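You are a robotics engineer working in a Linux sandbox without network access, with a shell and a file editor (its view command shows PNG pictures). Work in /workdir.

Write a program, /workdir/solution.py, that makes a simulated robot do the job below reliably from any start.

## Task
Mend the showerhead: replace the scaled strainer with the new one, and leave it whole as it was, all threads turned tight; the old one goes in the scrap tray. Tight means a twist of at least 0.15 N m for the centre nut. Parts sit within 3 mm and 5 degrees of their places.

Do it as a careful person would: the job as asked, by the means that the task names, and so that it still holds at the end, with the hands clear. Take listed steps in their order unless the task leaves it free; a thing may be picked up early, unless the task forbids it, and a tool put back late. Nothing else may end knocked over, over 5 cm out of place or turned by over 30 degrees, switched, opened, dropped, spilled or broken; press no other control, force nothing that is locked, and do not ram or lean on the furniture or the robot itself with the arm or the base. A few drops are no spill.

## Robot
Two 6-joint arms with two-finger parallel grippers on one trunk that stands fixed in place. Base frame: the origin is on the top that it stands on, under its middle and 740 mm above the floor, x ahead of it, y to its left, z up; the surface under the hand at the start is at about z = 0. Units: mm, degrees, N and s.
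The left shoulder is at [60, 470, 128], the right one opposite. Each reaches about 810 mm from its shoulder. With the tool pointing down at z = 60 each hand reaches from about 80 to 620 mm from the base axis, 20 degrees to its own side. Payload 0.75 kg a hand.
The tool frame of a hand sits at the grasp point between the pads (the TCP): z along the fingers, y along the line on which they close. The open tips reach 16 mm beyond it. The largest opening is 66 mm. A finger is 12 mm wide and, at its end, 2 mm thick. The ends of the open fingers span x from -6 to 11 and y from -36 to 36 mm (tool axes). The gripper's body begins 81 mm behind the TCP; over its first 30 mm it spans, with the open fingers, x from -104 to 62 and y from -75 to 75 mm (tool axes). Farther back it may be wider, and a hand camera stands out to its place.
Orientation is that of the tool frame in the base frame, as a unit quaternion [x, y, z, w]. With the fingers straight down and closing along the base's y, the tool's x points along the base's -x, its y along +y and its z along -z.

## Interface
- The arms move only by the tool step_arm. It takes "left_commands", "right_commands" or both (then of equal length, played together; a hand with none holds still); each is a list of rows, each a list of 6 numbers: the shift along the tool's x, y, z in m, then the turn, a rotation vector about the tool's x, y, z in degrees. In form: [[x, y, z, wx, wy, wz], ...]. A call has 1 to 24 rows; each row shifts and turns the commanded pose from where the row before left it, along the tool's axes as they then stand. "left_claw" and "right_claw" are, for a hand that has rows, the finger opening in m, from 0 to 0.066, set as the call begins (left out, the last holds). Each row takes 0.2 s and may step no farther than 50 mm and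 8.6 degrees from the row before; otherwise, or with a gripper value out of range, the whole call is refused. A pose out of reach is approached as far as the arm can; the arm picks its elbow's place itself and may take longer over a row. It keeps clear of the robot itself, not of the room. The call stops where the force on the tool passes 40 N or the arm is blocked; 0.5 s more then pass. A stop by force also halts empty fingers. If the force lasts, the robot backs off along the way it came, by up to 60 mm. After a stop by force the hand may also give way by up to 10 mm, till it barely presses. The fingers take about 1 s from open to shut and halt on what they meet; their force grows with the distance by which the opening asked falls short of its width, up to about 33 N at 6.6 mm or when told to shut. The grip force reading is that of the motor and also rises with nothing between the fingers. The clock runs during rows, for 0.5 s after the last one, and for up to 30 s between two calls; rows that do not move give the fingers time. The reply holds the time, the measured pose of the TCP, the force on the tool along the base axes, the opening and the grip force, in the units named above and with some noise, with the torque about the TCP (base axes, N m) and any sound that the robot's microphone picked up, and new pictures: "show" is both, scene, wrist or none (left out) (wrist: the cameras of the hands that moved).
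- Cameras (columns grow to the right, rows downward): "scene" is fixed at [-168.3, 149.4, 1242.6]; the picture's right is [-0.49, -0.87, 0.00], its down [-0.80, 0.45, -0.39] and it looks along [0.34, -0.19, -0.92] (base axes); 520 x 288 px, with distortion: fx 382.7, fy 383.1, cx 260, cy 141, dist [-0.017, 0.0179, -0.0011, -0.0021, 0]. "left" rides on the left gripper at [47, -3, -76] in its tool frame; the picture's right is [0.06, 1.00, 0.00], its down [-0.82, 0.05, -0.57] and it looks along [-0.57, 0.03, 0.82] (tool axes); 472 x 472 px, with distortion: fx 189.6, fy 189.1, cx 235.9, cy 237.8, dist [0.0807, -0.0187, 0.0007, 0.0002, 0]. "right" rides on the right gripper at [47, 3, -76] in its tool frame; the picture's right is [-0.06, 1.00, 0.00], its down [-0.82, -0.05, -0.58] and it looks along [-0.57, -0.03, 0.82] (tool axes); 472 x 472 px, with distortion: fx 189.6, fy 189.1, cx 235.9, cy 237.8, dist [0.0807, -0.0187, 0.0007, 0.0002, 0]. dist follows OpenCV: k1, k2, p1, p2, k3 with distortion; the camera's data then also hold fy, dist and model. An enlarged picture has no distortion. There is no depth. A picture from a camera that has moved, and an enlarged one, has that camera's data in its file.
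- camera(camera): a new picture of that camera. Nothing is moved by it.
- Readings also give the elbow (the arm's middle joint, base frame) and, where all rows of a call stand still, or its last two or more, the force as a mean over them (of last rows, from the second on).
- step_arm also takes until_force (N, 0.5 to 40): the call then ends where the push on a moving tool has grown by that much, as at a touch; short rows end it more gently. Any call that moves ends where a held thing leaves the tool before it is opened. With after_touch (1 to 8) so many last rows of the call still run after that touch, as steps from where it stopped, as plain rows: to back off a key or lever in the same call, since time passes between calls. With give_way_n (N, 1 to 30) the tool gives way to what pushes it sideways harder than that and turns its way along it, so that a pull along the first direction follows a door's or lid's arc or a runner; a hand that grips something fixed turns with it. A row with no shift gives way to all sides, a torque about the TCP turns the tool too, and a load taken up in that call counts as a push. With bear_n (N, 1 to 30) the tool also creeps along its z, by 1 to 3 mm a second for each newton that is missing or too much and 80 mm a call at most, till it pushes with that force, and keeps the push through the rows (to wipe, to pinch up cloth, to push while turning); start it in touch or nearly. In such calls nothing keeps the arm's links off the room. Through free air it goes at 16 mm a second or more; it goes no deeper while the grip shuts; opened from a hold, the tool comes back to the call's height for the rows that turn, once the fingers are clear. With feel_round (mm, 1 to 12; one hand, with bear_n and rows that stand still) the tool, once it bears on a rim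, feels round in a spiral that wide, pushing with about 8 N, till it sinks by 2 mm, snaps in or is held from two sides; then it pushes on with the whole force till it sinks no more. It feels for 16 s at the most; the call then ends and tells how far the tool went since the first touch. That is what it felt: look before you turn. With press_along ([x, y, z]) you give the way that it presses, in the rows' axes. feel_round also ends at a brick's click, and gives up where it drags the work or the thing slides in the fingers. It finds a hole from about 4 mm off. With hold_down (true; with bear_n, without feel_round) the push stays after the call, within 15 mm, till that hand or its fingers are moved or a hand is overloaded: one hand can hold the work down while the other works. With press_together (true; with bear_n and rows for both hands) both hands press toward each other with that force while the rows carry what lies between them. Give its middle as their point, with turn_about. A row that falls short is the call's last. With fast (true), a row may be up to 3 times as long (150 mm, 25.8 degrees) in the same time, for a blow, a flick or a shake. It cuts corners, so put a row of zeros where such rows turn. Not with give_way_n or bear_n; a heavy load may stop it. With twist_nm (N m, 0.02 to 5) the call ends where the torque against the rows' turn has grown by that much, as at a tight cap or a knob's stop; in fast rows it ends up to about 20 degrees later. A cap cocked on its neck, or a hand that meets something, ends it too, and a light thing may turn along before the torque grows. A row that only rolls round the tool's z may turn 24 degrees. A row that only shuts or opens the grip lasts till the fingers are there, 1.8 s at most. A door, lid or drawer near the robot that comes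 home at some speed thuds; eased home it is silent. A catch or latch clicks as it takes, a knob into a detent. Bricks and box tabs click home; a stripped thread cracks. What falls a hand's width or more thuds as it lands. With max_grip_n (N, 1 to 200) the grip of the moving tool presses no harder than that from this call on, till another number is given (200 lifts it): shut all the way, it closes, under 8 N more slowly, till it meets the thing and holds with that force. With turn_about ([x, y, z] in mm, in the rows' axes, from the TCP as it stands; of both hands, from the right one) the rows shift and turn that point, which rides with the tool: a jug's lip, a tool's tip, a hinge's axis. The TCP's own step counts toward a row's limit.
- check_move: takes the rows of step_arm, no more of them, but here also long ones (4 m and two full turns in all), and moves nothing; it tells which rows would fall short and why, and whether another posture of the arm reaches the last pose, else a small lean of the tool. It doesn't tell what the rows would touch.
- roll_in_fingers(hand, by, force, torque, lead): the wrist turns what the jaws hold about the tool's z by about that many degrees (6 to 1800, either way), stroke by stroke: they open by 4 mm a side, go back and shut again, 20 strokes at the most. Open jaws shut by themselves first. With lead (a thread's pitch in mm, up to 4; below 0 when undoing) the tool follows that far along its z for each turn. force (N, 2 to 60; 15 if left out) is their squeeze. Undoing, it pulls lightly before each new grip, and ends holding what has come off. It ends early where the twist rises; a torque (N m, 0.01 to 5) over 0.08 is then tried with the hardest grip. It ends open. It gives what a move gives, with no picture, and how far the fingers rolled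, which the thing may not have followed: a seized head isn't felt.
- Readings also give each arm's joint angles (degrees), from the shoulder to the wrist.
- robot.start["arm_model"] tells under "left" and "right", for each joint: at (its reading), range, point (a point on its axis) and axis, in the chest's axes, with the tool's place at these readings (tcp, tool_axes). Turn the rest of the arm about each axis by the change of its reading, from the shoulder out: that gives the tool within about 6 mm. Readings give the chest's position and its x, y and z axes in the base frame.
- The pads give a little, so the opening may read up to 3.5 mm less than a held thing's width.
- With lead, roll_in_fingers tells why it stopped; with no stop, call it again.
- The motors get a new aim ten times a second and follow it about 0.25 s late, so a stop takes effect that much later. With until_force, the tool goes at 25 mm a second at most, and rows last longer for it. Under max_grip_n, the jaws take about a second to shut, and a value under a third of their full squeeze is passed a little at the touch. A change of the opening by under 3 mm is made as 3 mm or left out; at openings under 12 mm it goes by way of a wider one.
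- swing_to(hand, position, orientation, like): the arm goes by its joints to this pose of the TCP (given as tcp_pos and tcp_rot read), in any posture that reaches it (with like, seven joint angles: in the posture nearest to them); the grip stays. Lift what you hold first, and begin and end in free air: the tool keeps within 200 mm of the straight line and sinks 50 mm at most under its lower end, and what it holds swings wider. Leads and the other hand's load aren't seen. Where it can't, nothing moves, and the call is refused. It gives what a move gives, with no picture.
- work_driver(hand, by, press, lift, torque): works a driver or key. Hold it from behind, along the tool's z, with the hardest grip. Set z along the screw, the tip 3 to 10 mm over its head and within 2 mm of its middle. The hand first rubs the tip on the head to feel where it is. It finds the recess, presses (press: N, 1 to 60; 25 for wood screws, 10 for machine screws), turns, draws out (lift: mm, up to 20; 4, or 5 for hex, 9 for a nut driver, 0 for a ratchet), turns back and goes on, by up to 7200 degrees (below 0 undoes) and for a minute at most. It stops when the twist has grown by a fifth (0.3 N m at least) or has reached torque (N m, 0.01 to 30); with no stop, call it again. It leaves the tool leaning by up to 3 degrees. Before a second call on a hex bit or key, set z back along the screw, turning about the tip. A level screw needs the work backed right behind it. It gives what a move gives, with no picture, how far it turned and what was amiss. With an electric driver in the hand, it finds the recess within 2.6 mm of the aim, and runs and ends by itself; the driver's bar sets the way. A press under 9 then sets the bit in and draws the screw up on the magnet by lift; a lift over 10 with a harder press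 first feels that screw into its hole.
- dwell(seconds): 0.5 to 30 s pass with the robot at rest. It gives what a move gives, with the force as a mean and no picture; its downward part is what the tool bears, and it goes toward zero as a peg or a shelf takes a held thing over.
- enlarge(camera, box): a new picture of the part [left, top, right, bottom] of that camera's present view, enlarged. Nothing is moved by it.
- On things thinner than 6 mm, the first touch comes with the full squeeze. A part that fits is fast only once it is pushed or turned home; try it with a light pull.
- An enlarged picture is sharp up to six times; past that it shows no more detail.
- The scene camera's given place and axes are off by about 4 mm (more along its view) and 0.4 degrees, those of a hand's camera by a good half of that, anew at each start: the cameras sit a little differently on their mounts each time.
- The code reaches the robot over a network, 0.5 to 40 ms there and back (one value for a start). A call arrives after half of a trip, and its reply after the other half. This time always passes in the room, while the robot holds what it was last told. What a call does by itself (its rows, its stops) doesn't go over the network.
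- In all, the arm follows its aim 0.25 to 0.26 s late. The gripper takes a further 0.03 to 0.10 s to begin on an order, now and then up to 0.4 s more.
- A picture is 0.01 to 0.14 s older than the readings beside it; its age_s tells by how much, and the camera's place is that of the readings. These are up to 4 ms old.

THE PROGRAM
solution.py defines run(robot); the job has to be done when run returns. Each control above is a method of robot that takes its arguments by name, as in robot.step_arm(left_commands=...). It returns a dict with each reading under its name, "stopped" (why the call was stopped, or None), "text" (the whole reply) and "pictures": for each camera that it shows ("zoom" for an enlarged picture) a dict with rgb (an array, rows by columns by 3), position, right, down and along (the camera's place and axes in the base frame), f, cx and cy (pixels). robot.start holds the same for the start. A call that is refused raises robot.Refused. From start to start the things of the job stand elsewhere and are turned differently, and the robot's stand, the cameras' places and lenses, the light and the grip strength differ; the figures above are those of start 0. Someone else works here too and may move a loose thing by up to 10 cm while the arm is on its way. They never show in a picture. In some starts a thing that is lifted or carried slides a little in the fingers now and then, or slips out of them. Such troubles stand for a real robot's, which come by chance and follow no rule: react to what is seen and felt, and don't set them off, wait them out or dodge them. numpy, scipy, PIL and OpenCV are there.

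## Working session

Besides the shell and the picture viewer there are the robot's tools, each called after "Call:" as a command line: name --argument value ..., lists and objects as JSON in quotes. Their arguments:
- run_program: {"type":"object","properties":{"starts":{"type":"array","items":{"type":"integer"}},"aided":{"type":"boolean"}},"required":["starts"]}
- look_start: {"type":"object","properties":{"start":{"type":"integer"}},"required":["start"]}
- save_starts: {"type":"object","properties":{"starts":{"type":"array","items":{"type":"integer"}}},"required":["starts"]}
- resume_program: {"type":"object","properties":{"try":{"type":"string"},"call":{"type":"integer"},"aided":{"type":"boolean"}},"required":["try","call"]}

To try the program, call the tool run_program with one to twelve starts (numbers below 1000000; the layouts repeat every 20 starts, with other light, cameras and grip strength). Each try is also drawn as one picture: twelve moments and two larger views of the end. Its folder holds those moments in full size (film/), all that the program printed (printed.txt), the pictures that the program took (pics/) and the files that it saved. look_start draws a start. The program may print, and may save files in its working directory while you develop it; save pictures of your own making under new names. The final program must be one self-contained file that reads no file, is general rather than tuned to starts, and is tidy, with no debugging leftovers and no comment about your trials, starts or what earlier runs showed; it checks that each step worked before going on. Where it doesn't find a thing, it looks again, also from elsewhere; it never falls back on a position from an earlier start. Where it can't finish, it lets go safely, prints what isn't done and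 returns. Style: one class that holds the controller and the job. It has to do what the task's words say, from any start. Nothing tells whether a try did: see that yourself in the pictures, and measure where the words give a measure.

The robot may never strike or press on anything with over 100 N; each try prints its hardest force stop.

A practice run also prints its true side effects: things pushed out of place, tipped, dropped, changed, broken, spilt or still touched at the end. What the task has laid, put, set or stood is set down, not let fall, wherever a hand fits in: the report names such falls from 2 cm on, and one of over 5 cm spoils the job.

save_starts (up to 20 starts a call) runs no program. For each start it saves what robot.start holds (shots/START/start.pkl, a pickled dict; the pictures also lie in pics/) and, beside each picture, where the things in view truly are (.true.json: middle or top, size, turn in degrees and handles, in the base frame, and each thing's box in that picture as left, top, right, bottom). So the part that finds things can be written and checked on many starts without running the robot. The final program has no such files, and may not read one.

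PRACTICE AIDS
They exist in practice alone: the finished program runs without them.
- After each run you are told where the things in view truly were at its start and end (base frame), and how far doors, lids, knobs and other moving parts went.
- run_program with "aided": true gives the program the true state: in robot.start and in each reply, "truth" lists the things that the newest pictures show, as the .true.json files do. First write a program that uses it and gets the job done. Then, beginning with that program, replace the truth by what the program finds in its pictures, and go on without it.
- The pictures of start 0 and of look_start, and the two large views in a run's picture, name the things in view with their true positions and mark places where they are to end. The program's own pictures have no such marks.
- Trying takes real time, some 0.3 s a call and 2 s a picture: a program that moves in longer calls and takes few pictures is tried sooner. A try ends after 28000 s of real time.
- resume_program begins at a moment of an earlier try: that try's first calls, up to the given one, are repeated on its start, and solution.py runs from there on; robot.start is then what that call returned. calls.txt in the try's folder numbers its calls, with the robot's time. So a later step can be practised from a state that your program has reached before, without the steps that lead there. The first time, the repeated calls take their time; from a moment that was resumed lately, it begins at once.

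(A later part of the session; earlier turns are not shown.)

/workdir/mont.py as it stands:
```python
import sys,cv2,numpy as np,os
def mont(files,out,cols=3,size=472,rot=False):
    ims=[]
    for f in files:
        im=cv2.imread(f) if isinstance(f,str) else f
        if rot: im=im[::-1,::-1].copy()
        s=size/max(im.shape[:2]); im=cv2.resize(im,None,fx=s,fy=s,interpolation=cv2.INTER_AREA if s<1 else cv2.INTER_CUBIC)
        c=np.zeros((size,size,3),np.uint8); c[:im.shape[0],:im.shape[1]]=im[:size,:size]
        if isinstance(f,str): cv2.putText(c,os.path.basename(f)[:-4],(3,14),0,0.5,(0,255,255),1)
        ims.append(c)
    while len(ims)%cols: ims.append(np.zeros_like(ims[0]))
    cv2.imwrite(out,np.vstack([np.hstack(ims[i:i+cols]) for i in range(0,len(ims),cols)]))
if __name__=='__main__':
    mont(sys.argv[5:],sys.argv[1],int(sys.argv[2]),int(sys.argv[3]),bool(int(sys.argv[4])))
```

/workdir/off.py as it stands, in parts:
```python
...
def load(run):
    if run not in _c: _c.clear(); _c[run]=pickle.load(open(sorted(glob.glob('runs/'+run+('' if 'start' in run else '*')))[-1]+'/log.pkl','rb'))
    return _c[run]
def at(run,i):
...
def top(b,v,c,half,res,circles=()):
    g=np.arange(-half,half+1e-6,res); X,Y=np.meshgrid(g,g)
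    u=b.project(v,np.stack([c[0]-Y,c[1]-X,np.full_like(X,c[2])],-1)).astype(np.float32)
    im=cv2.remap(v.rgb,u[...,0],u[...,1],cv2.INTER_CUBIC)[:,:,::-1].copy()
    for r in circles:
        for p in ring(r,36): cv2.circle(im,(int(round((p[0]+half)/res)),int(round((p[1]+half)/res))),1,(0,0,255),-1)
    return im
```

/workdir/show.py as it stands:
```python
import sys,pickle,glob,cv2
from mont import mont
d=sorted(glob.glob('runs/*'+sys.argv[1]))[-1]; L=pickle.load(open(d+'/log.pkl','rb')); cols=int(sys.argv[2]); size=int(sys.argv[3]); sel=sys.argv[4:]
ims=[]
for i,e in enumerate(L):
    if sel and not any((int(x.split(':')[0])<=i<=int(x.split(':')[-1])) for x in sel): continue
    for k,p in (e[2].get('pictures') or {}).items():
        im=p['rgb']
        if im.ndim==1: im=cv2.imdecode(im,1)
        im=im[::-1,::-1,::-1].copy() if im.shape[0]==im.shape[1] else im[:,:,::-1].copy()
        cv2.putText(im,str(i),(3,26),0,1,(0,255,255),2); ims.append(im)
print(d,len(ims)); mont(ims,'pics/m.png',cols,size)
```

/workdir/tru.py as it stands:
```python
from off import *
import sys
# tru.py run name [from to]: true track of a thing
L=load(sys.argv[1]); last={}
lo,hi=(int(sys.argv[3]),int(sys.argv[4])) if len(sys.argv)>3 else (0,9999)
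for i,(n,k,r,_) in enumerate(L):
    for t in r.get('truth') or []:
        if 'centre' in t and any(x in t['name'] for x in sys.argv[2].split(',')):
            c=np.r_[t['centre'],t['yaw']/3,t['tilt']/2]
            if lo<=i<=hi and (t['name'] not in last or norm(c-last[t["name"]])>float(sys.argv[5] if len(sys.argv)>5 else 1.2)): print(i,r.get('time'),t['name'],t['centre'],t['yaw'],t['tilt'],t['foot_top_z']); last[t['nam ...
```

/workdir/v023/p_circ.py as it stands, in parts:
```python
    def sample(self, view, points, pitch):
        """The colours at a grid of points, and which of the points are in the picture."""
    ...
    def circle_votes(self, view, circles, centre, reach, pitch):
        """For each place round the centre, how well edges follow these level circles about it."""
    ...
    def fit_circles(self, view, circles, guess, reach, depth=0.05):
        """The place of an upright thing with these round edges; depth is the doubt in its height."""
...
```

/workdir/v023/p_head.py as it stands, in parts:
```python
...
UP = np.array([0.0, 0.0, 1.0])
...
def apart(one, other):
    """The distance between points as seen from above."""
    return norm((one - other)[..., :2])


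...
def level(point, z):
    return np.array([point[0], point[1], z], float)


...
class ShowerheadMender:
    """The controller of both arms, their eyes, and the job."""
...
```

View /workdir/pics/m.png

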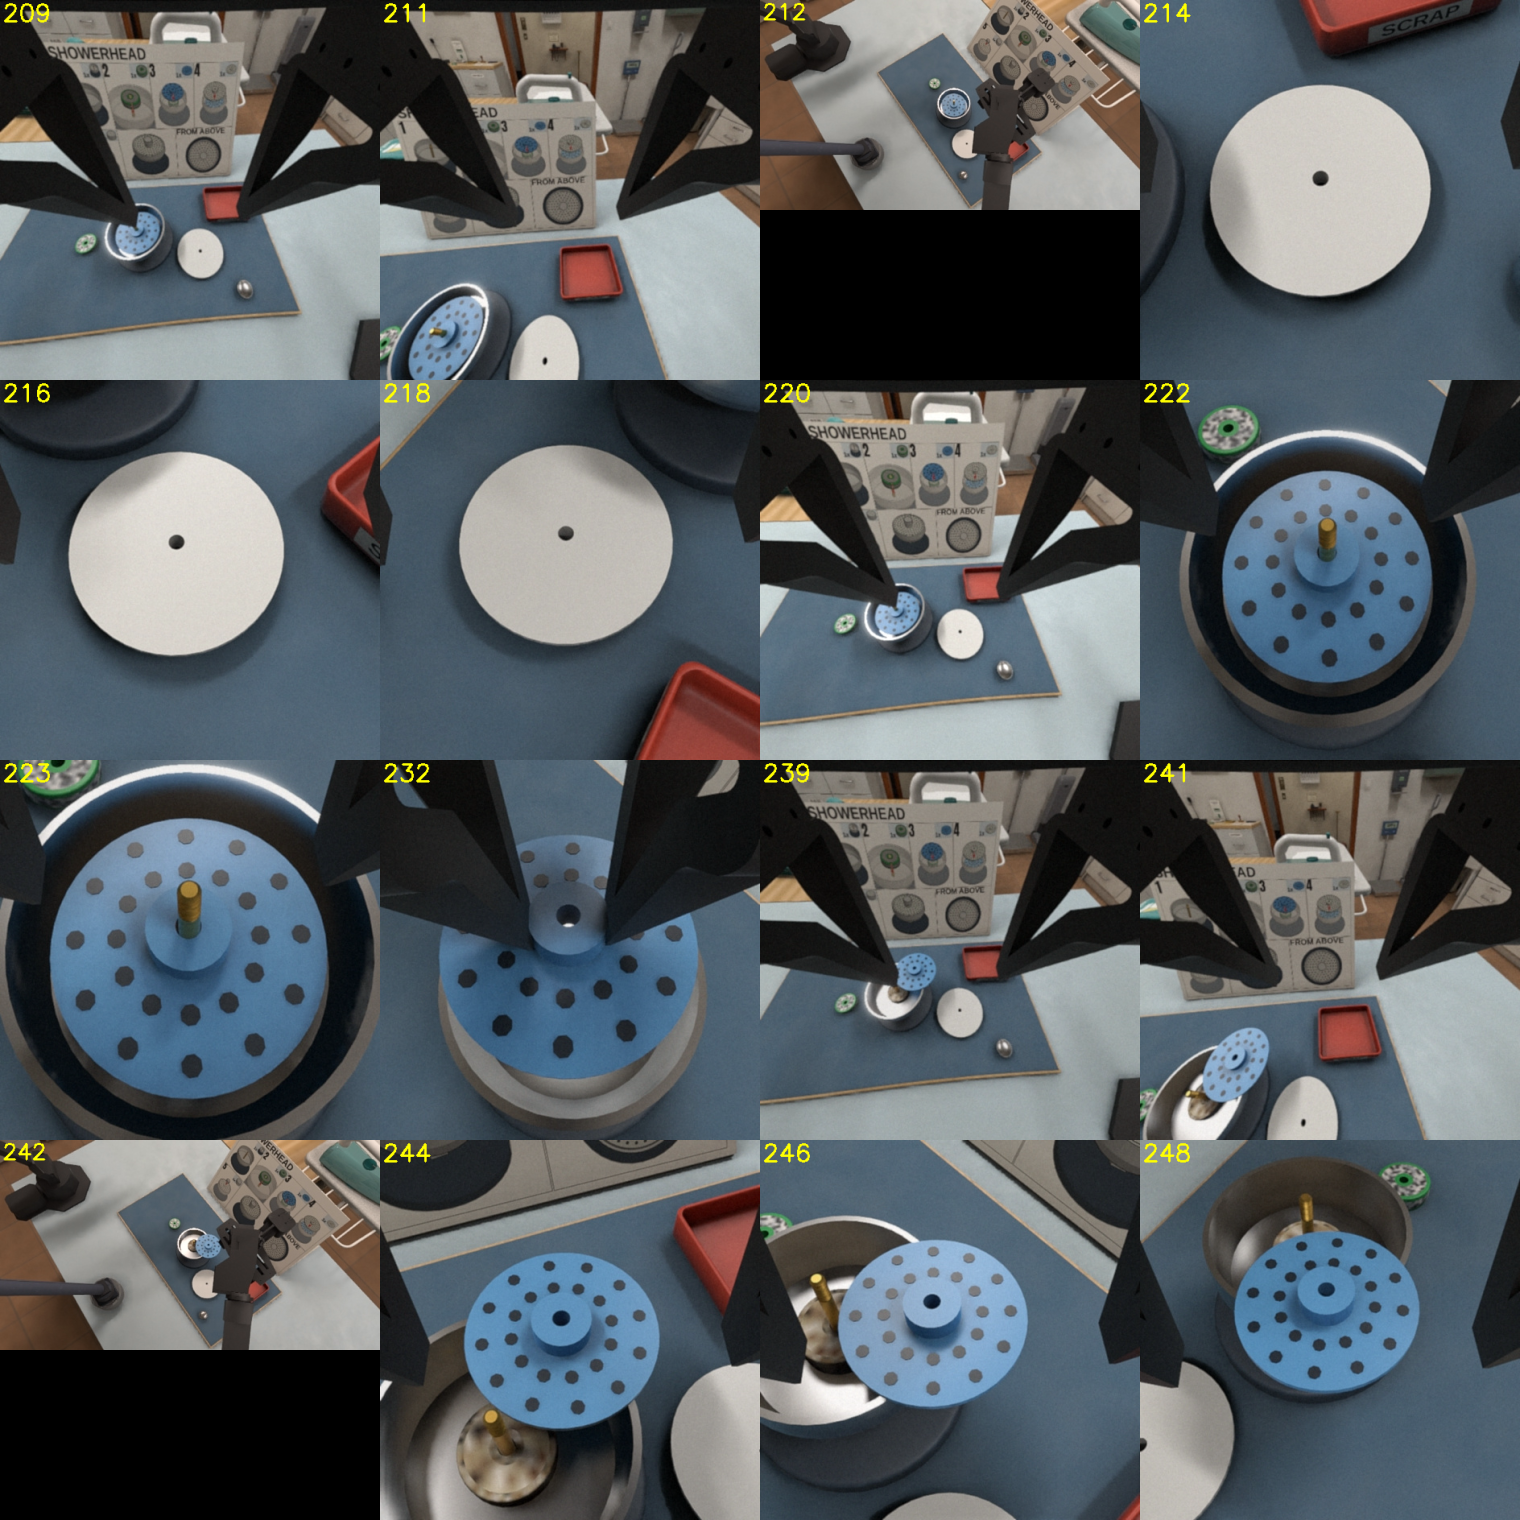

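Call:
run_program --starts '[20,21,22,23,24,25,26,27,28,29]' --aided true

```text
start 20: the program ran to its end; ended at 882 s after 573 calls; force stops 0; side effects: none; picture: runs/025_start20/film.png
truly, at the start (base frame, mm): new strainer middle [292.0, 85.0, 18.0], turned 152.0 degrees; spray plate middle [265.0, -40.0, 97.0], turned -90.0 degrees; centre nut middle [265.0, -40.0, 112.0], turned -90.0 degrees; scrap tray top [345.0, -240.0, 15.0], turned -90.0 degrees; showerhead middle [265.0, -40.0, 63.0], turned -90.0 degrees; scrap tray middle [345.0, -240.0, 24.0], turned -90.0 degrees; showerhead leaflet middle [539.0, -29.0, 133.0], turned -90.0 degrees; showerhead work board middle [275.0, -40.0, 6.0], turned -90.0 degrees
truly, at the end (base frame, mm): new strainer middle [265.0, -39.0, 70.0], turned 31.0 degrees; spray plate middle [264.0, -40.0, 97.0], turned -89.0 degrees; centre nut middle [265.0, -40.0, 112.0], turned 170.0 degrees; scaled strainer middle [344.0, -239.0, 22.0], turned -130.0 degrees; scrap tray top [345.0, -240.0, 15.0], turned -90.0 degrees; scrap tray middle [345.0, -240.0, 24.0], turned -90.0 degrees; showerhead middle [265.0, -40.0, 63.0], turned -90.0 degrees
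The showerhead is mended.

start 21: the program ran to its end; ended at 613 s after 543 calls; force stops 0; side effects: none; picture: runs/025_start21/film.png
truly, at the start (base frame, mm): new strainer middle [344.0, 207.0, 18.0], turned -54.0 degrees; spray plate middle [315.0, 10.0, 97.0], turned -90.0 degrees; centre nut middle [315.0, 10.0, 112.0], turned -90.0 degrees; scrap tray top [395.0, -190.0, 15.0], turned -90.0 degrees; showerhead middle [315.0, 10.0, 63.0], turned -90.0 degrees; showerhead work board middle [325.0, 10.0, 6.0], turned -90.0 degrees; scrap tray middle [395.0, -190.0, 24.0], turned -90.0 degrees; showerhead leaflet middle [599.0, -3.0, 133.0], turned -89.0 degrees
truly, at the end (base frame, mm): new strainer middle [344.0, 207.0, 18.0], turned -54.0 degrees; water spreader middle [315.0, 10.0, 84.0], turned -90.0 degrees; spray plate middle [266.0, 131.0, 18.0], turned 121.0 degrees; centre nut middle [308.0, 253.0, 20.0], turned 69.0 degrees; scrap tray top [395.0, -190.0, 15.0], turned -90.0 degrees; scrap tray middle [395.0, -190.0, 24.0], turned -90.0 degrees
236 remove set_down travel move glide follow : stopped in row 6 (left hand): the held thing left the tool; the commanded pose is now the measured one
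297 remove locate search : the spray plate is not to be seen
358 remove locate search : the spray plate is not to be seen
419 remove locate search : the spray plate is not to be seen
480 remove locate search : the spray plate is not to be seen
542 remove locate search : the spray plate is not to be seen
Not done: take off the spray plate; take out the water spreader; lay the scaled strainer in the tray; fit the new strainer; refit the water spreader; refit the spray plate; screw the centre nut on tig

start 22: the program ran to its end; ended at 885 s after 581 calls; force stops 0; side effects: none; picture: runs/025_start22/film.png
truly, at the start (base frame, mm): new strainer middle [344.0, 132.0, 18.0], turned -56.0 degrees; spray plate middle [265.0, -40.0, 97.0], turned -90.0 degrees; centre nut middle [265.0, -40.0, 112.0], turned -90.0 degrees; scrap tray top [345.0, -240.0, 15.0], turned -90.0 degrees; scrap tray middle [345.0, -240.0, 24.0], turned -90.0 degrees; showerhead middle [265.0, -40.0, 63.0], turned -90.0 degrees; showerhead work board middle [275.0, -40.0, 6.0], turned -90.0 degrees; showerhead leaflet middle [547.0, 11.0, 133.0], turned -92.0 degrees
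truly, at the end (base frame, mm): new strainer middle [265.0, -41.0, 70.0], turned 85.0 degrees; spray plate middle [266.0, -42.0, 97.0], turned -91.0 degrees; centre nut middle [266.0, -41.0, 112.0], turned 170.0 degrees; scaled strainer middle [342.0, -240.0, 22.0], turned -132.0 degrees; scrap tray top [345.0, -240.0, 15.0], turned -90.0 degrees; scrap tray middle [345.0, -240.0, 24.0], turned -90.0 degrees; showerhead middle [266.0, -41.0, 63.0], turned -91.0 degrees
The showerhead is mended.

start 23: the program ran to its end; ended at 847 s after 641 calls; force stops 0; side effects: none; picture: runs/025_start23/film.png
truly, at the start (base frame, mm): new strainer middle [321.0, 81.0, 18.0], turned 136.0 degrees; spray plate middle [315.0, -40.0, 97.0], turned -90.0 degrees; centre nut middle [315.0, -40.0, 112.0], turned -90.0 degrees; scrap tray top [395.0, -240.0, 15.0], turned -90.0 degrees; showerhead middle [315.0, -40.0, 63.0], turned -90.0 degrees; scrap tray middle [395.0, -240.0, 24.0], turned -90.0 degrees; showerhead work board middle [325.0, -40.0, 6.0], turned -90.0 degrees; showerhead leaflet middle [600.0, -71.0, 133.0], turned -91.0 degrees
truly, at the end (base frame, mm): new strainer middle [315.0, -42.0, 70.0], turned -77.0 degrees; water spreader middle [263.0, -173.0, 18.0], turned -116.0 degrees; spray plate middle [237.0, -269.0, 18.0], turned -107.0 degrees; centre nut middle [224.0, -109.0, 20.0], turned 42.0 degrees; scaled strainer middle [392.0, -240.0, 22.0], turned -130.0 degrees; scrap tray top [395.0, -240.0, 15.0], turned -90.0 degrees; scrap tray middle [395.0, -240.0, 24.0], turned -90.0 degrees
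438 refit : the new strainer is not in its seat
465 refit fetch bring_near : the new strainer is out of reach
525 refit locate search : the new strainer is not to be seen
553 refit fetch bring_near : the new strainer is out of reach
580 refit fetch bring_near : the new strainer is out of reach
640 refit locate search : the new strainer is not to be seen
Not done: fit the new strainer; refit the water spreader; refit the spray plate; screw the centre nut on tight; check the scrap tray.

start 24: the program ran to its end; ended at 901 s after 582 calls; force stops 0; side effects: none; picture: runs/025_start24/film.png
truly, at the start (base frame, mm): new strainer middle [485.0, -4.0, 18.0], turned -71.0 degrees; spray plate middle [365.0, -40.0, 97.0], turned -90.0 degrees; centre nut middle [365.0, -40.0, 112.0], turned -90.0 degrees; scrap tray top [445.0, -240.0, 15.0], turned -90.0 degrees; showerhead middle [365.0, -40.0, 63.0], turned -90.0 degrees; scrap tray middle [445.0, -240.0, 24.0], turned -90.0 degrees; showerhead work board middle [375.0, -40.0, 6.0], turned -90.0 degrees; showerhead leaflet middle [647.0, -69.0, 133.0], turned -89.0 degrees
truly, at the end (base frame, mm): new strainer middle [366.0, -42.0, 70.0], turned -132.0 degrees; spray plate middle [367.0, -42.0, 97.0], turned -92.0 degrees; centre nut middle [366.0, -41.0, 112.0], turned -25.0 degrees; scaled strainer middle [443.0, -239.0, 22.0], turned -115.0 degrees; scrap tray top [445.0, -240.0, 15.0], turned -90.0 degrees; scrap tray middle [445.0, -240.0, 24.0], turned -90.0 degrees
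The showerhead is mended.

start 25: the program ran to its end; ended at 881 s after 572 calls; force stops 0; side effects: none; picture: runs/025_start25/film.png
truly, at the start (base frame, mm): new strainer middle [346.0, 156.0, 18.0], turned -145.0 degrees; spray plate middle [315.0, -90.0, 97.0], turned -90.0 degrees; centre nut middle [315.0, -90.0, 112.0], turned -90.0 degrees; scrap tray top [395.0, -290.0, 15.0], turned -90.0 degrees; showerhead middle [315.0, -90.0, 63.0], turned -90.0 degrees; showerhead work board middle [325.0, -90.0, 6.0], turned -90.0 degrees; scrap tray middle [395.0, -290.0, 24.0], turned -90.0 degrees; showerhead leaflet middle [597.0, -85.0, 133.0], turned -91.0 degrees
truly, at the end (base frame, mm): new strainer middle [315.0, -90.0, 70.0], turned -111.0 degrees; spray plate middle [315.0, -91.0, 97.0], turned -91.0 degrees; centre nut middle [315.0, -90.0, 112.0], turned 159.0 degrees; scaled strainer middle [393.0, -290.0, 22.0], turned -117.0 degrees; scrap tray top [395.0, -290.0, 15.0], turned -90.0 degrees; scrap tray middle [395.0, -290.0, 24.0], turned -90.0 degrees; showerhead middle [315.0, -90.0, 63.0], turned -90.0 degrees; showerhead work board middle [325.0, -90.0, 6.0], turned -90.0 degrees
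408 refit_nut fetch take confirm : the centre nut is not where it was
The showerhead is mended.

start 26: the program ran to its end; ended at 1029 s after 649 calls; force stops 0; side effects: none; picture: runs/025_start26/film.png
truly, at the start (base frame, mm): new strainer middle [384.0, 199.0, 18.0], turned -81.0 degrees; spray plate middle [265.0, -40.0, 97.0], turned -90.0 degrees; centre nut middle [265.0, -40.0, 112.0], turned -90.0 degrees; scrap tray top [345.0, -240.0, 15.0], turned -90.0 degrees; scrap tray middle [345.0, -240.0, 24.0], turned -90.0 degrees; showerhead middle [265.0, -40.0, 63.0], turned -90.0 degrees; showerhead work board middle [275.0, -40.0, 6.0], turned -90.0 degrees; showerhead leaflet middle [540.0, -56.0, 133.0], turned -89.0 degrees
truly, at the end (base frame, mm): new strainer middle [267.0, -44.0, 70.0], turned 117.0 degrees; spray plate middle [268.0, -44.0, 97.0], turned -95.0 degrees; centre nut middle [268.0, -44.0, 112.0], turned 154.0 degrees; scaled strainer middle [344.0, -240.0, 22.0], turned -135.0 degrees; scrap tray top [345.0, -240.0, 15.0], turned -90.0 degrees; scrap tray middle [345.0, -240.0, 24.0], turned -90.0 degrees; showerhead middle [268.0, -44.0, 63.0], turned -95.0 degrees
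424 refit fetch take confirm : the spray plate is not where it was
The showerhead is mended.

start 27: the program ran to its end; ended at 903 s after 588 calls; force stops 0; side effects: none; picture: runs/025_start27/film.png
truly, at the start (base frame, mm): new strainer middle [344.0, 105.0, 18.0], turned -176.0 degrees; spray plate middle [365.0, 10.0, 97.0], turned -90.0 degrees; centre nut middle [365.0, 10.0, 112.0], turned -90.0 degrees; scrap tray top [445.0, -190.0, 15.0], turned -90.0 degrees; showerhead middle [365.0, 10.0, 63.0], turned -90.0 degrees; showerhead work board middle [375.0, 10.0, 6.0], turned -90.0 degrees; scrap tray middle [445.0, -190.0, 24.0], turned -90.0 degrees; showerhead leaflet middle [641.0, -10.0, 133.0], turned -89.0 degrees
truly, at the end (base frame, mm): new strainer middle [369.0, 19.0, 70.0], turned 31.0 degrees; water spreader middle [370.0, 19.0, 83.0], turned -79.0 degrees; spray plate middle [369.0, 20.0, 97.0], turned -79.0 degrees; centre nut middle [369.0, 19.0, 112.0], turned -174.0 degrees; scaled strainer middle [442.0, -193.0, 22.0], turned 27.0 degrees; scrap tray top [445.0, -190.0, 15.0], turned -90.0 degrees; scrap tray middle [445.0, -190.0, 24.0], turned -90.0 degrees
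The showerhead is mended.

start 28: the program ran to its end; ended at 957 s after 638 calls; force stops 0; side effects: none; picture: runs/025_start28/film.png
truly, at the start (base frame, mm): new strainer middle [460.0, 299.0, 18.0], turned -125.0 degrees; spray plate middle [365.0, 10.0, 97.0], turned -90.0 degrees; centre nut middle [365.0, 10.0, 112.0], turned -90.0 degrees; scrap tray top [445.0, -190.0, 15.0], turned -90.0 degrees; showerhead middle [365.0, 10.0, 63.0], turned -90.0 degrees; scrap tray middle [445.0, -190.0, 24.0], turned -90.0 degrees; showerhead work board middle [375.0, 10.0, 6.0], turned -90.0 degrees; showerhead leaflet middle [655.0, -93.0, 133.0], turned -90.0 degrees
truly, at the end (base frame, mm): new strainer middle [365.0, 11.0, 70.0], turned -128.0 degrees; water spreader middle [365.0, 12.0, 83.0], turned -87.0 degrees; spray plate middle [364.0, 11.0, 97.0], turned -95.0 degrees; centre nut middle [365.0, 11.0, 112.0], turned -177.0 degrees; scaled strainer middle [446.0, -188.0, 22.0], turned 34.0 degrees; scrap tray top [445.0, -189.0, 15.0], turned -90.0 degrees; scrap tray middle [445.0, -189.0, 24.0], turned -90.0 degrees
417 refit fetch take confirm : the spray plate is not where it was
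The showerhead is mended.

start 29: the program ran to its end; ended at 890 s after 569 calls; force stops 0; side effects: none; picture: runs/025_start29/film.png
truly, at the start (base frame, mm): new strainer middle [293.0, 343.0, 18.0], turned -33.0 degrees; spray plate middle [215.0, 60.0, 97.0], turned -90.0 degrees; centre nut middle [215.0, 60.0, 112.0], turned -90.0 degrees; scrap tray top [295.0, -140.0, 15.0], turned -90.0 degrees; showerhead middle [215.0, 60.0, 63.0], turned -90.0 degrees; scrap tray middle [295.0, -140.0, 24.0], turned -90.0 degrees; showerhead work board middle [225.0, 60.0, 6.0], turned -90.0 degrees; showerhead leaflet middle [503.0, 139.0, 133.0], turned -91.0 degrees
truly, at the end (base frame, mm): new strainer middle [215.0, 59.0, 70.0], turned -72.0 degrees; water spreader middle [215.0, 59.0, 83.0], turned -90.0 degrees; spray plate middle [215.0, 59.0, 97.0], turned -90.0 degrees; centre nut middle [215.0, 60.0, 112.0], turned 82.0 degrees; scaled strainer middle [294.0, -140.0, 22.0], turned 175.0 degrees; scrap tray top [295.0, -140.0, 15.0], turned -90.0 degrees; scrap tray middle [295.0, -140.0, 24.0], turned -90.0 degrees; showerhead leaflet middle [503.0, 139.0, 133.0], turned -91.0 degrees; showerhead middle [215.0, 60.0, 63.0], turned -90.0 degrees
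The showerhead is mended.
```

```bash
cd /workdir; python3 tru.py 025_start21 plate 200 300; grep -v settle runs/025_start21/out.txt | sed -n '/== .*spray plate/,+14p'; echo; python3 tru.py 025_start23 new 380 470; grep -v settle runs/025_start23/out.txt | sed -n '/== .*refit new/,+30p'; python3 show.py 025_start23 4 380 415:445
```

```text
200 344.6 spray plate [315.0, 10.0, 97.0] -90.0 0 [90.0, 104.0]
231 392.3 spray plate [315.0, 10.0, 99.0] -90.0 0 [92.0, 106.0]
233 397.0 spray plate [315.0, 10.0, 132.0] -89.0 0 [125.0, 140.0]
235 398.6 spray plate [315.0, 10.0, 139.0] -89.0 0 [131.0, 146.0]
236 401.0 spray plate [266.0, 131.0, 18.0] 121.0 180 [11.0, 25.0]
== 216 t 367.5 remove spray plate
   219 spot spray plate [-81.63 202.43  11.  ]
   221 brass 75.06
   221 head <[317.54  13.21 115.01]  0.59>
   222 on_stud spray plate [317.54  13.21   0.  ] <[317.47  13.36  90.08] [0.1 0.1 0.6] 0.99>
   234 hold spray plate [ 3.13  0.   22.57] ([ 3.04  0.04 20.91] [ 0.39 -0.02  1.28] 0.69)
  # 236 {'stopped': 'stopped in row 6 (left hand): the held thing left the tool; the commanded pose is now the measured one'}
!! 236 remove set_down travel move glide follow
Trouble: stopped in row 6 (left hand): the held thing left the tool; the commanded pose is now the measured one.
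   239 brass 63.85
   239 head <[317.72  13.07 115.  ]  0.78>
   240 on_stud spray plate [317.72  13.07   0.  ] None
!! 297 remove locate search
Trouble: the spray plate is not to be seen.
   300 brass 67.30

380 620.0 new strainer [313.0, -46.0, 126.0] -71.0 0 [119.0, 133.0]
382 623.8 new strainer [312.0, -48.0, 126.0] -71.0 0 [119.0, 133.0]
383 624.8 new strainer [312.0, -48.0, 122.0] -72.0 2 [114.0, 129.0]
384 625.7 new strainer [312.0, -48.0, 121.0] -72.0 7 [111.0, 131.0]
386 628.2 new strainer [314.0, -46.0, 123.0] -72.0 7 [113.0, 133.0]
388 632.1 new strainer [313.0, -47.0, 124.0] -72.0 7 [113.0, 134.0]
389 634.0 new strainer [313.0, -46.0, 123.0] -72.0 7 [113.0, 133.0]
390 635.9 new strainer [314.0, -46.0, 122.0] -72.0 7 [112.0, 132.0]
391 637.8 new strainer [314.0, -45.0, 123.0] -72.0 7 [113.0, 134.0]
392 639.8 new strainer [313.0, -45.0, 124.0] -72.0 7 [114.0, 134.0]
393 640.7 new strainer [313.0, -45.0, 121.0] -72.0 7 [111.0, 132.0]
394 641.6 new strainer [313.0, -45.0, 121.0] -73.0 10 [109.0, 133.0]
396 644.1 new strainer [313.0, -46.0, 122.0] -72.0 10 [110.0, 134.0]
397 646.1 new strainer [313.0, -46.0, 124.0] -72.0 10 [112.0, 136.0]
398 648.0 new strainer [313.0, -45.0, 127.0] -72.0 10 [115.0, 139.0]
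399 649.9 new strainer [314.0, -46.0, 126.0] -73.0 10 [114.0, 138.0]
400 651.9 new strainer [313.0, -45.0, 124.0] -72.0 10 [112.0, 136.0]
401 653.8 new strainer [314.0, -45.0, 125.0] -72.0 10 [113.0, 137.0]
402 655.7 new strainer [314.0, -46.0, 124.0] -73.0 10 [112.0, 136.0]
403 656.6 new strainer [314.0, -44.0, 120.0] -73.0 12 [108.0, 133.0]
406 659.9 new strainer [315.0, -45.0, 124.0] -73.0 11 [111.0, 136.0]
407 661.8 new strainer [314.0, -47.0, 122.0] -73.0 11 [110.0, 135.0]
408 663.7 new strainer [315.0, -46.0, 123.0] -73.0 11 [111.0, 135.0]
409 665.6 new strainer [314.0, -45.0, 125.0] -72.0 11 [113.0, 137.0]
411 669.5 new strainer [315.0, -45.0, 123.0] -73.0 11 [110.0, 135.0]
412 671.4 new strainer [312.0, -46.0, 123.0] -73.0 11 [111.0, 135.0]
413 673.4 new strainer [314.0, -46.0, 126.0] -73.0 11 [114.0, 138.0]
414 674.3 new strainer [314.0, -46.0, 121.0] -73.0 11 [109.0, 133.0]
417 677.5 new strainer [314.0, -44.0, 125.0] -73.0 12 [112.0, 137.0]
418 679.4 new strainer [315.0, -45.0, 124.0] -73.0 12 [112.0, 137.0]
419 680.3 new strainer [314.0, -43.0, 118.0] -73.0 13 [105.0, 131.0]
421 682.6 new strainer [316.0, -44.0, 123.0] -73.0 13 [110.0, 136.0]
422 684.6 new strainer [315.0, -43.0, 123.0] -73.0 13 [110.0, 136.0]
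423 686.5 new strainer [313.0, -44.0, 121.0] -73.0 13 [108.0, 134.0]
424 688.4 new strainer [314.0, -44.0, 123.0] -73.0 13 [110.0, 136.0]
425 689.4 new strainer [314.0, -43.0, 117.0] -73.0 14 [104.0, 131.0]
427 691.7 new strainer [315.0, -42.0, 108.0] -74.0 9 [97.0, 119.0]
428 693.6 new strainer [315.0, -42.0, 98.0] -75.0 6 [88.0, 107.0]
429 695.6 new strainer [315.0, -42.0, 85.0] -77.0 2 [77.0, 93.0]
430 697.5 new strainer [315.0, -42.0, 75.0] -77.0 2 [68.0, 83.0]
431 698.4 new strainer [315.0, -42.0, 71.0] -77.0 2 [63.0, 78.0]
434 701.2 new strainer [315.0, -42.0, 70.0] -77.0 0 [63.0, 77.0]
== 347 t 563.0 refit new strainer
   350 brass 33.14
   350 head <[307.82 -41.54 115.  ]  0.49>
   353 confirm new strainer [212.38 -32.18  11.  ] <[211.96 -28.79  11.21]  0.98>
   355 confirm new strainer [211.96 -28.79  11.  ] <[212.23 -28.62  11.42]  0.99>
   362 hold new strainer [ 4.06 -0.   19.51] ([ 3.37  0.15 19.68] [0. 0. 0.] 0.94)
   365 brass 68.14
   368 hold new strainer [ 3.37  0.15 19.68] ([ 3.7   0.36 19.67] [0. 0. 0.] 0.89)
   383 slip new strainer [-0.24 -0.79 -0.87]
   384 slip new strainer [-0.36 -0.89 -2.44]
   385 hold new strainer [ 3.7   0.36 19.67] ([ 5.67  0.57 16.68] [0. 0. 0.] 0.75)
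   393 slip new strainer [-0.54  0.71  0.44]
   394 slip new strainer [-0.5   1.02 -0.3 ]
   395 hold new strainer [ 5.67  0.57 16.68] ([ 6.53  0.62 17.03] [0. 0. 0.] 0.64)
   403 slip new strainer [ 0.09  1.   -1.62]
   404 slip new strainer [ 0.09  1.   -1.62]
   405 hold new strainer [ 6.53  0.62 17.03] ([ 6.99  0.28 16.43] [0. 0. 0.] 0.63)
   414 slip new strainer [ 0.48 -0.95 -0.02]
   415 slip new strainer [ 0.51 -0.71 -0.47]
   416 hold new strainer [ 6.99  0.28 16.43] ([ 6.99  0.52 15.91] [0. 0. 0.] 0.63)
   419 slip new strainer [-0.53  1.78 -3.  ]
   420 hold new strainer [ 6.99  0.52 15.91] ([ 7.53  0.14 15.19] [0. 0. 0.] 0.63)
   425 slip new strainer [ 0.44  0.28 -2.96]
   426 hold new strainer [ 7.53  0.14 15.19] ([ 7.4   0.2  15.34] [0. 0. 0.] 0.62)
   432 lowered new strainer [0.99 0.87 1.37]
   437 brass 44.19
   437 head <[306.28 -41.59 115.  ]  0.63>
   438 on_stud new strainer [306.28 -41.59   0.  ] <[310.08 -36.79  63.47]  0.83>
!! 438 refit
Trouble: the new strainer is not in its seat.
   440 brass 44.31
runs/025_start23 10
```

View /workdir/pics/m.png

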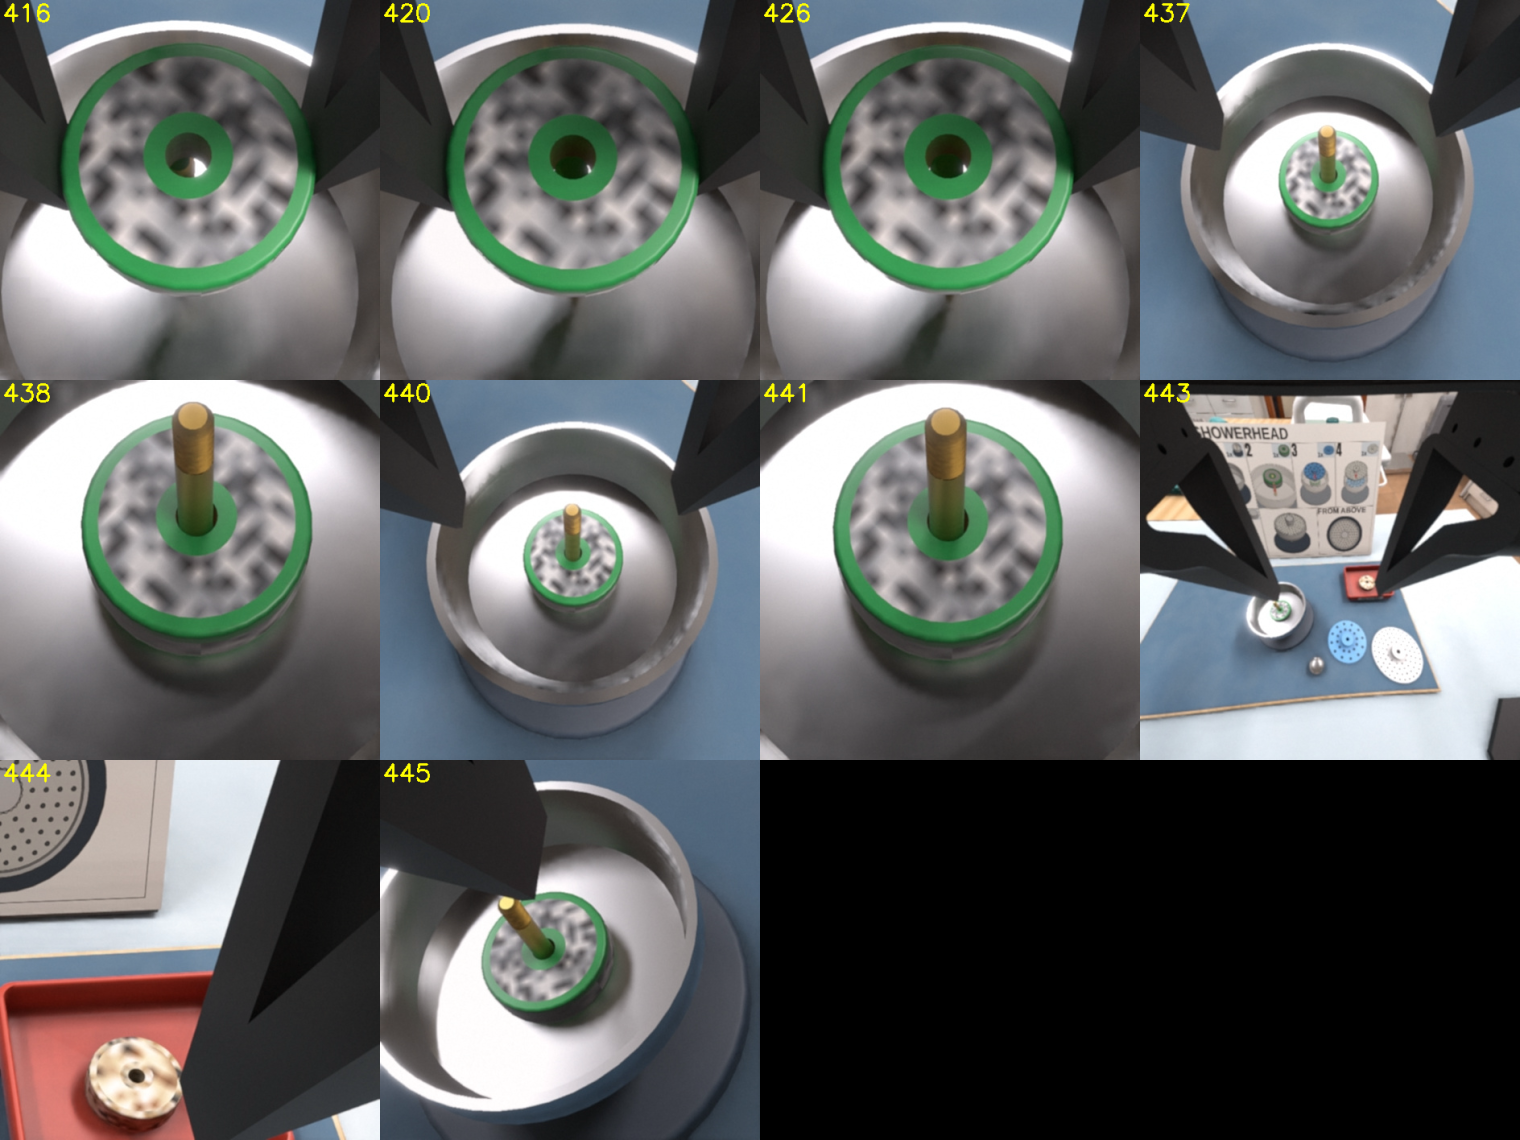

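```bash
cd /workdir && grep -H "left the tool\|slipped\|askew\|tipped" runs/0{19,20,21,22,23,25}*/printed.txt | cut -c1-170; ls runs | awk -F_ '{print $1}' | uniq -c | tail -9; cat > studset.py <<'E'
from off import *
import re,os
out=[]
for d in sorted(glob.glob('runs/02[1235]_*')):
    if not os.path.exists(d+'/log.pkl'): continue
    run=d[5:]; lines=open(d+'/out.txt').read().splitlines()
    idx=[int(l.split()[0]) for l in lines if re.match(r'\s+\d+ brass',l)]
    for i in idx:
        b,a,v=at(run,i)
        if v is None: continue
        t=None
        for _,_,r,_ in load(run)[i::-1]:
            t=[x for x in r.get('truth') or [] if x['name']=='showerhead' and 'centre' in x]
            if t: break
        v.rgb=cv2.imencode('.jpg',v.rgb,[1,98,cv2.IMWRITE_JPEG_SAMPLING_FACTOR,cv2.IMWRITE_JPEG_SAMPLING_FACTOR_444])[1]
        out.append((run,i,b.head,v,a.part is not None,[p.fitted for p in b.parts],t[0]['centre']))
pickle.dump(out,open('studset.pkl','wb')); print(len(out))
E
python3 studset.py
```

```text
runs/020_start1/printed.txt:210 remove lift_off draw_up move glide follow : stopped in row 10 (left hand): the held thing left the tool; the commanded pose is now the mea
runs/020_start1/printed.txt:399 refit fetch take move glide follow : stopped in row 6 (left hand): the held thing left the tool; the commanded pose is now the measured on
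runs/022_start11/printed.txt:367 refit fetch take check_hold : the water spreader sits askew in the fingers
runs/022_start13/printed.txt:241 scrap lift_off draw_up move glide follow : stopped in row 9 (left hand): the held thing left the tool; the commanded pose is now the meas
runs/022_start15/printed.txt:249 remove lift_off draw_up move glide follow : stopped in row 11 (right hand): the held thing left the tool; the commanded pose is now the m
runs/022_start2/printed.txt:263 remove lift_off draw_up move glide follow : stopped in row 16 (right hand): the held thing left the tool; the commanded pose is now the me
runs/023_start13/printed.txt:212 remove set_down travel move glide follow : stopped in row 6 (left hand): the held thing left the tool; the commanded pose is now the meas
runs/025_start21/printed.txt:236 remove set_down travel move glide follow : stopped in row 6 (left hand): the held thing left the tool; the commanded pose is now the meas
      2 017
      2 018
      2 019
      6 020
      3 021
     12 022
      8 023
     12 024
     10 025
335
```

```bash
cd /workdir && cat > sv.py <<'E'
from off import *
S=pickle.load(open('studset.pkl','rb')); b=ShowerheadMender.__new__(ShowerheadMender)
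ims=[]
for k,(run,i,head,v,held,fit,t) in enumerate(S):
    if k%4: continue
    v.rgb=cv2.imdecode(v.rgb,1)
    im=top(b,v,level(head,115),14,0.15); cv2.putText(im,'%s %d'%(run[1:].replace('start',''),i),(2,12),0,.45,(0,255,255),1); ims.append(im)
mont(ims,'pics/m.png',11,170)
E
python3 sv.py
```

```text
(no output)
```

View /workdir/pics/m.png

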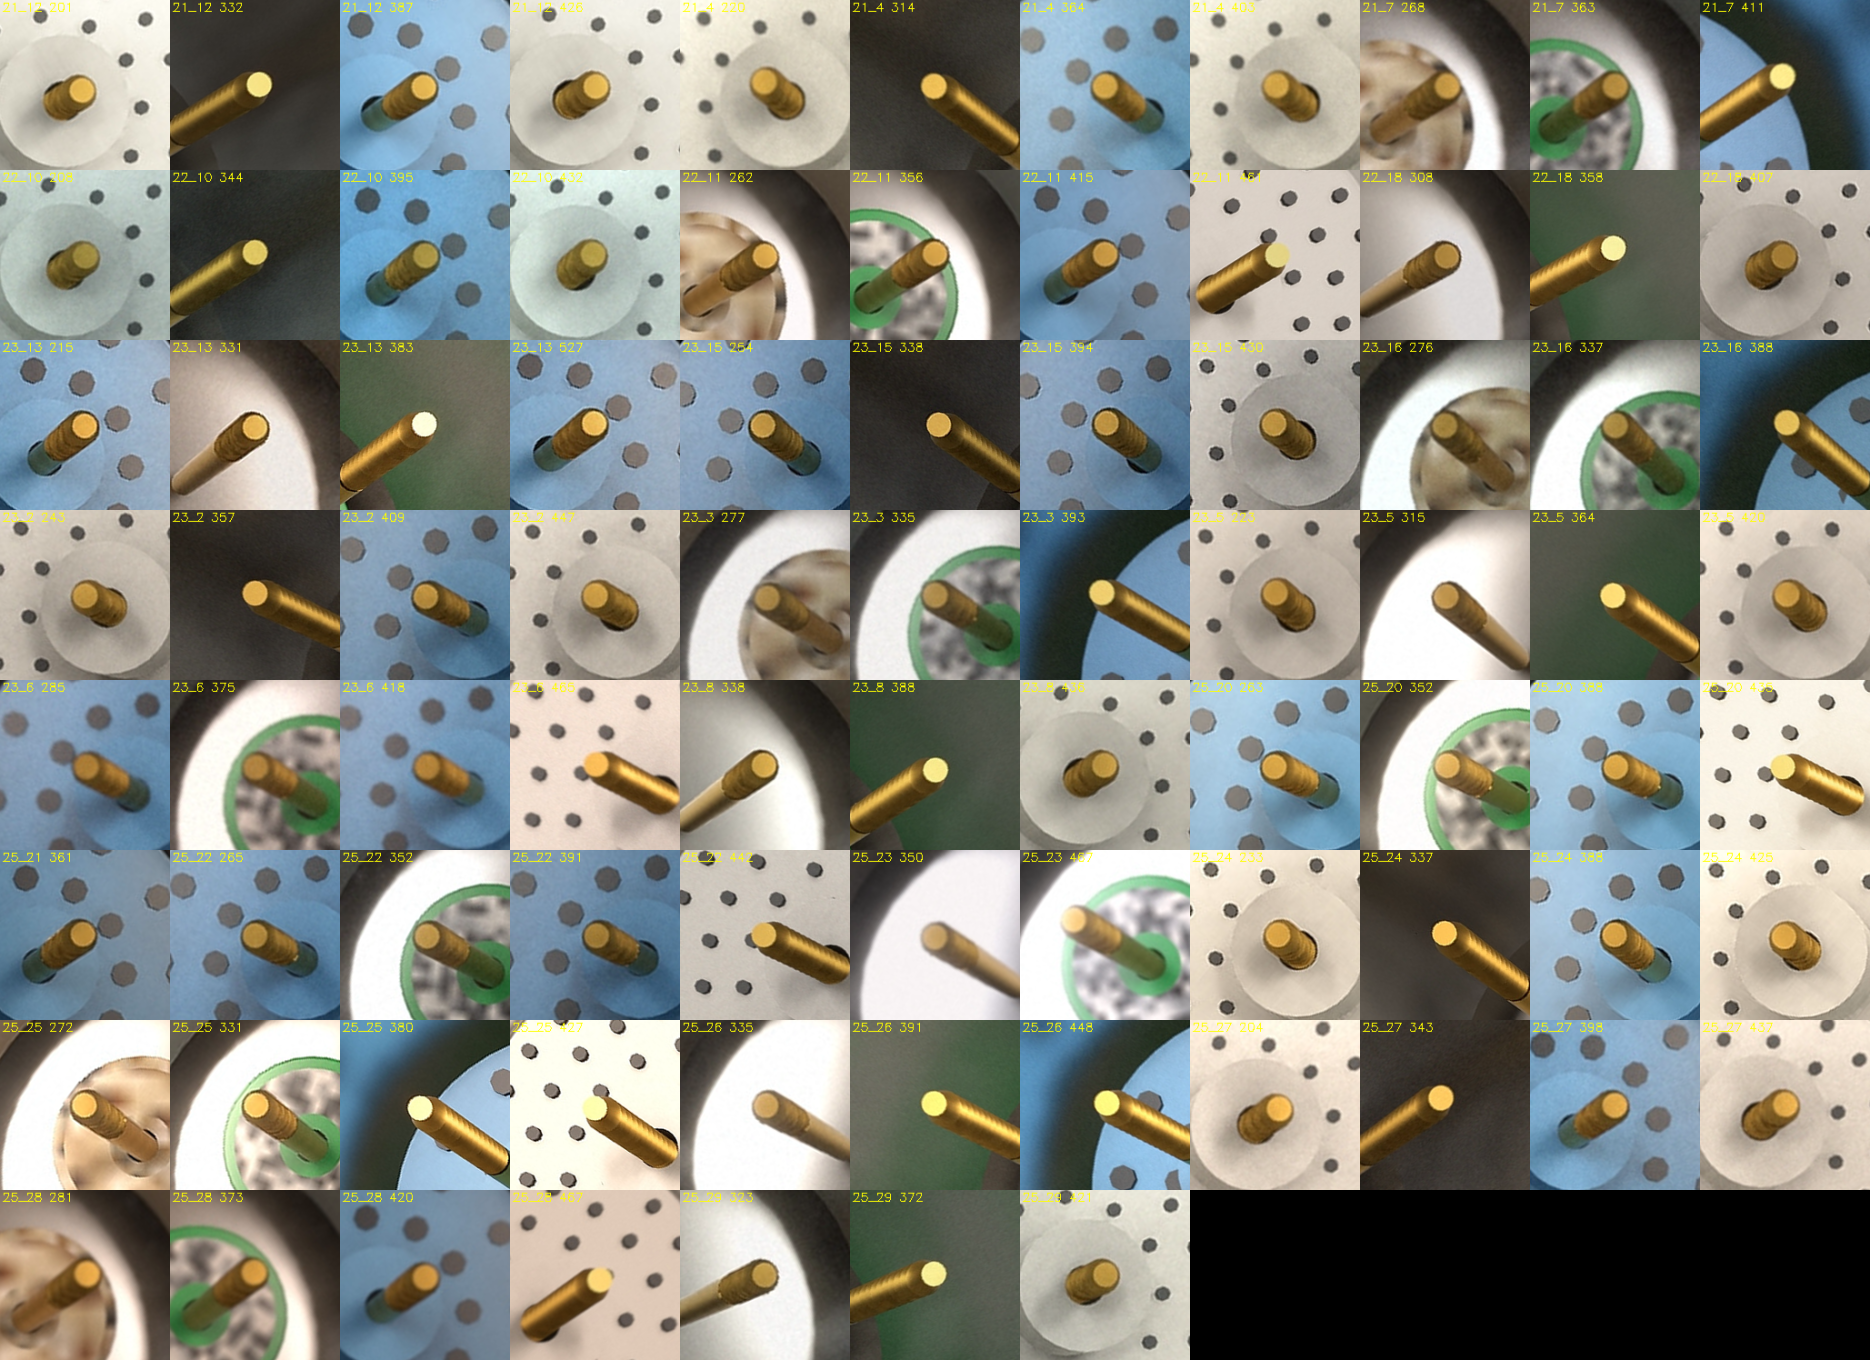

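```bash
cd /workdir && cat > sv2.py <<'E'
from off import *
S=pickle.load(open('studset.pkl','rb')); b=ShowerheadMender.__new__(ShowerheadMender)
ims=[];R=[]
for k,(run,i,head,v,held,fit,t) in enumerate(S):
    v.rgb=cv2.imdecode(v.rgb,1)
    places,votes=b.circle_votes(v,[(2,0)],level(head,115),12,0.2)
    col,ins=b.sample(v,places-3*UP,0.2)
    logs=np.log(np.maximum(col,0)+10)
    brass=cv2.GaussianBlur((logs[...,:2].min(2)-logs[...,2])*ins,(0,0),4)
    sc=votes*np.clip(brass/0.4,0,1)
    j=np.unravel_index(sc.argmax(),sc.shape); p=places[j]
    sec=sc[apart(places,p)>1.0].max()
    seen=b.fit_circles(v,[(2,0)],p,0.5)
    R.append((k,sc[j],sec,votes[j],brass[j],apart(p,head),seen.share if seen else 0,apart(seen.place,p) if seen else 9,held))
    im=top(b,v,seen.place if seen else p,8,0.08,[2]); cv2.putText(im,'%s %d'%(run[1:].replace('start',''),i),(2,12),0,.45,(0,255,255),1); ims.append(im)
R=np.array(R)
print(np.percentile(R,[0,2,10,50,90,98,100],axis=0))
o=np.argsort(R[:,1]-R[:,2])[:16]; print(R[o]); o2=np.argsort(-R[:,5])[:8]; o3=np.argsort(R[:,6])[:8]; print(R[o2]);print(R[o3])
mont([ims[i] for i in np.r_[o,o2,o3]],'pics/m.png',8,200)
E
python3 sv2.py
```

```text
[[  0.     0.64   0.24   0.67   0.37   0.     0.52   0.     0.  ]
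 [  6.68   0.75   0.27   0.76   0.43   0.     0.6    0.02   0.  ]
 [ 33.4    0.84   0.3    0.84   0.6    0.     0.64   0.04   0.  ]
 [167.     0.92   0.48   0.92   0.74   0.28   0.8    0.08   0.  ]
 [300.6    0.98   0.53   0.98   0.79   0.63   1.     0.13   1.  ]
 [327.32   0.98   0.56   0.98   0.82   3.02   1.     0.17   1.  ]
 [334.     0.99   0.57   0.99   0.85   7.53   1.     0.26   1.  ]]
[[246.     0.65   0.44   0.67   0.39   7.53   0.81   0.13   0.  ]
 [247.     0.64   0.41   0.7    0.37   6.54   0.68   0.12   0.  ]
 [243.     0.73   0.49   0.73   0.4    6.72   0.73   0.02   0.  ]
 [178.     0.81   0.54   0.81   0.55   0.     0.68   0.05   0.  ]
 [244.     0.66   0.37   0.7    0.38   5.81   0.79   0.1    0.  ]
 [242.     0.72   0.43   0.73   0.4    5.99   0.82   0.05   0.  ]
 [206.     0.85   0.56   0.85   0.48   0.28   0.76   0.02   0.  ]
 [187.     0.82   0.52   0.82   0.73   0.4    0.66   0.03   0.  ]
 [245.     0.67   0.38   0.73   0.37   7.02   0.71   0.16   0.  ]
 [240.     0.75   0.45   0.79   0.38   0.28   0.78   0.14   0.  ]
 [149.     0.8    0.5    0.8    0.45   0.28   0.71   0.02   0.  ]
 [320.     0.75   0.45   0.75   0.81   1.     0.97   0.1    1.  ]
 [121.     0.86   0.55   0.86   0.62   0.2    0.74   0.13   0.  ]
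 [280.     0.84   0.53   0.84   0.48   0.     0.72   0.04   0.  ]
 [177.     0.76   0.46   0.76   0.59   0.2    0.64   0.08   0.  ]
 [175.     0.79   0.48   0.79   0.74   1.     0.72   0.17   0.  ]]
[[246.     0.65   0.44   0.67   0.39   7.53   0.81   0.13   0.  ]
 [245.     0.67   0.38   0.73   0.37   7.02   0.71   0.16   0.  ]
 [243.     0.73   0.49   0.73   0.4    6.72   0.73   0.02   0.  ]
 [247.     0.64   0.41   0.7    0.37   6.54   0.68   0.12   0.  ]
 [242.     0.72   0.43   0.73   0.4    5.99   0.82   0.05   0.  ]
 [244.     0.66   0.37   0.7    0.38   5.81   0.79   0.1    0.  ]
 [241.     0.97   0.46   0.97   0.71   5.65   1.     0.12   1.  ]
 [302.     0.98   0.3    0.98   0.78   1.79   1.     0.07   1.  ]]
[[309.     0.88   0.55   0.88   0.76   0.2    0.52   0.06   0.  ]
 [ 12.     0.91   0.52   0.91   0.74   0.2    0.56   0.12   0.  ]
 [ 41.     0.89   0.49   0.89   0.71   0.4    0.59   0.08   0.  ]
 [290.     0.91   0.46   0.91   0.76   0.     0.59   0.09   0.  ]
 [157.     0.86   0.54   0.86   0.71   0.2    0.59   0.13   0.  ]
 [318.     0.87   0.52   0.87   0.77   0.4    0.59   0.08   0.  ]
 [152.     0.86   0.46   0.86   0.55   0.     0.59   0.04   0.  ]
 [151.     0.82   0.47   0.82   0.53   0.2    0.6    0.08   0.  ]]
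```

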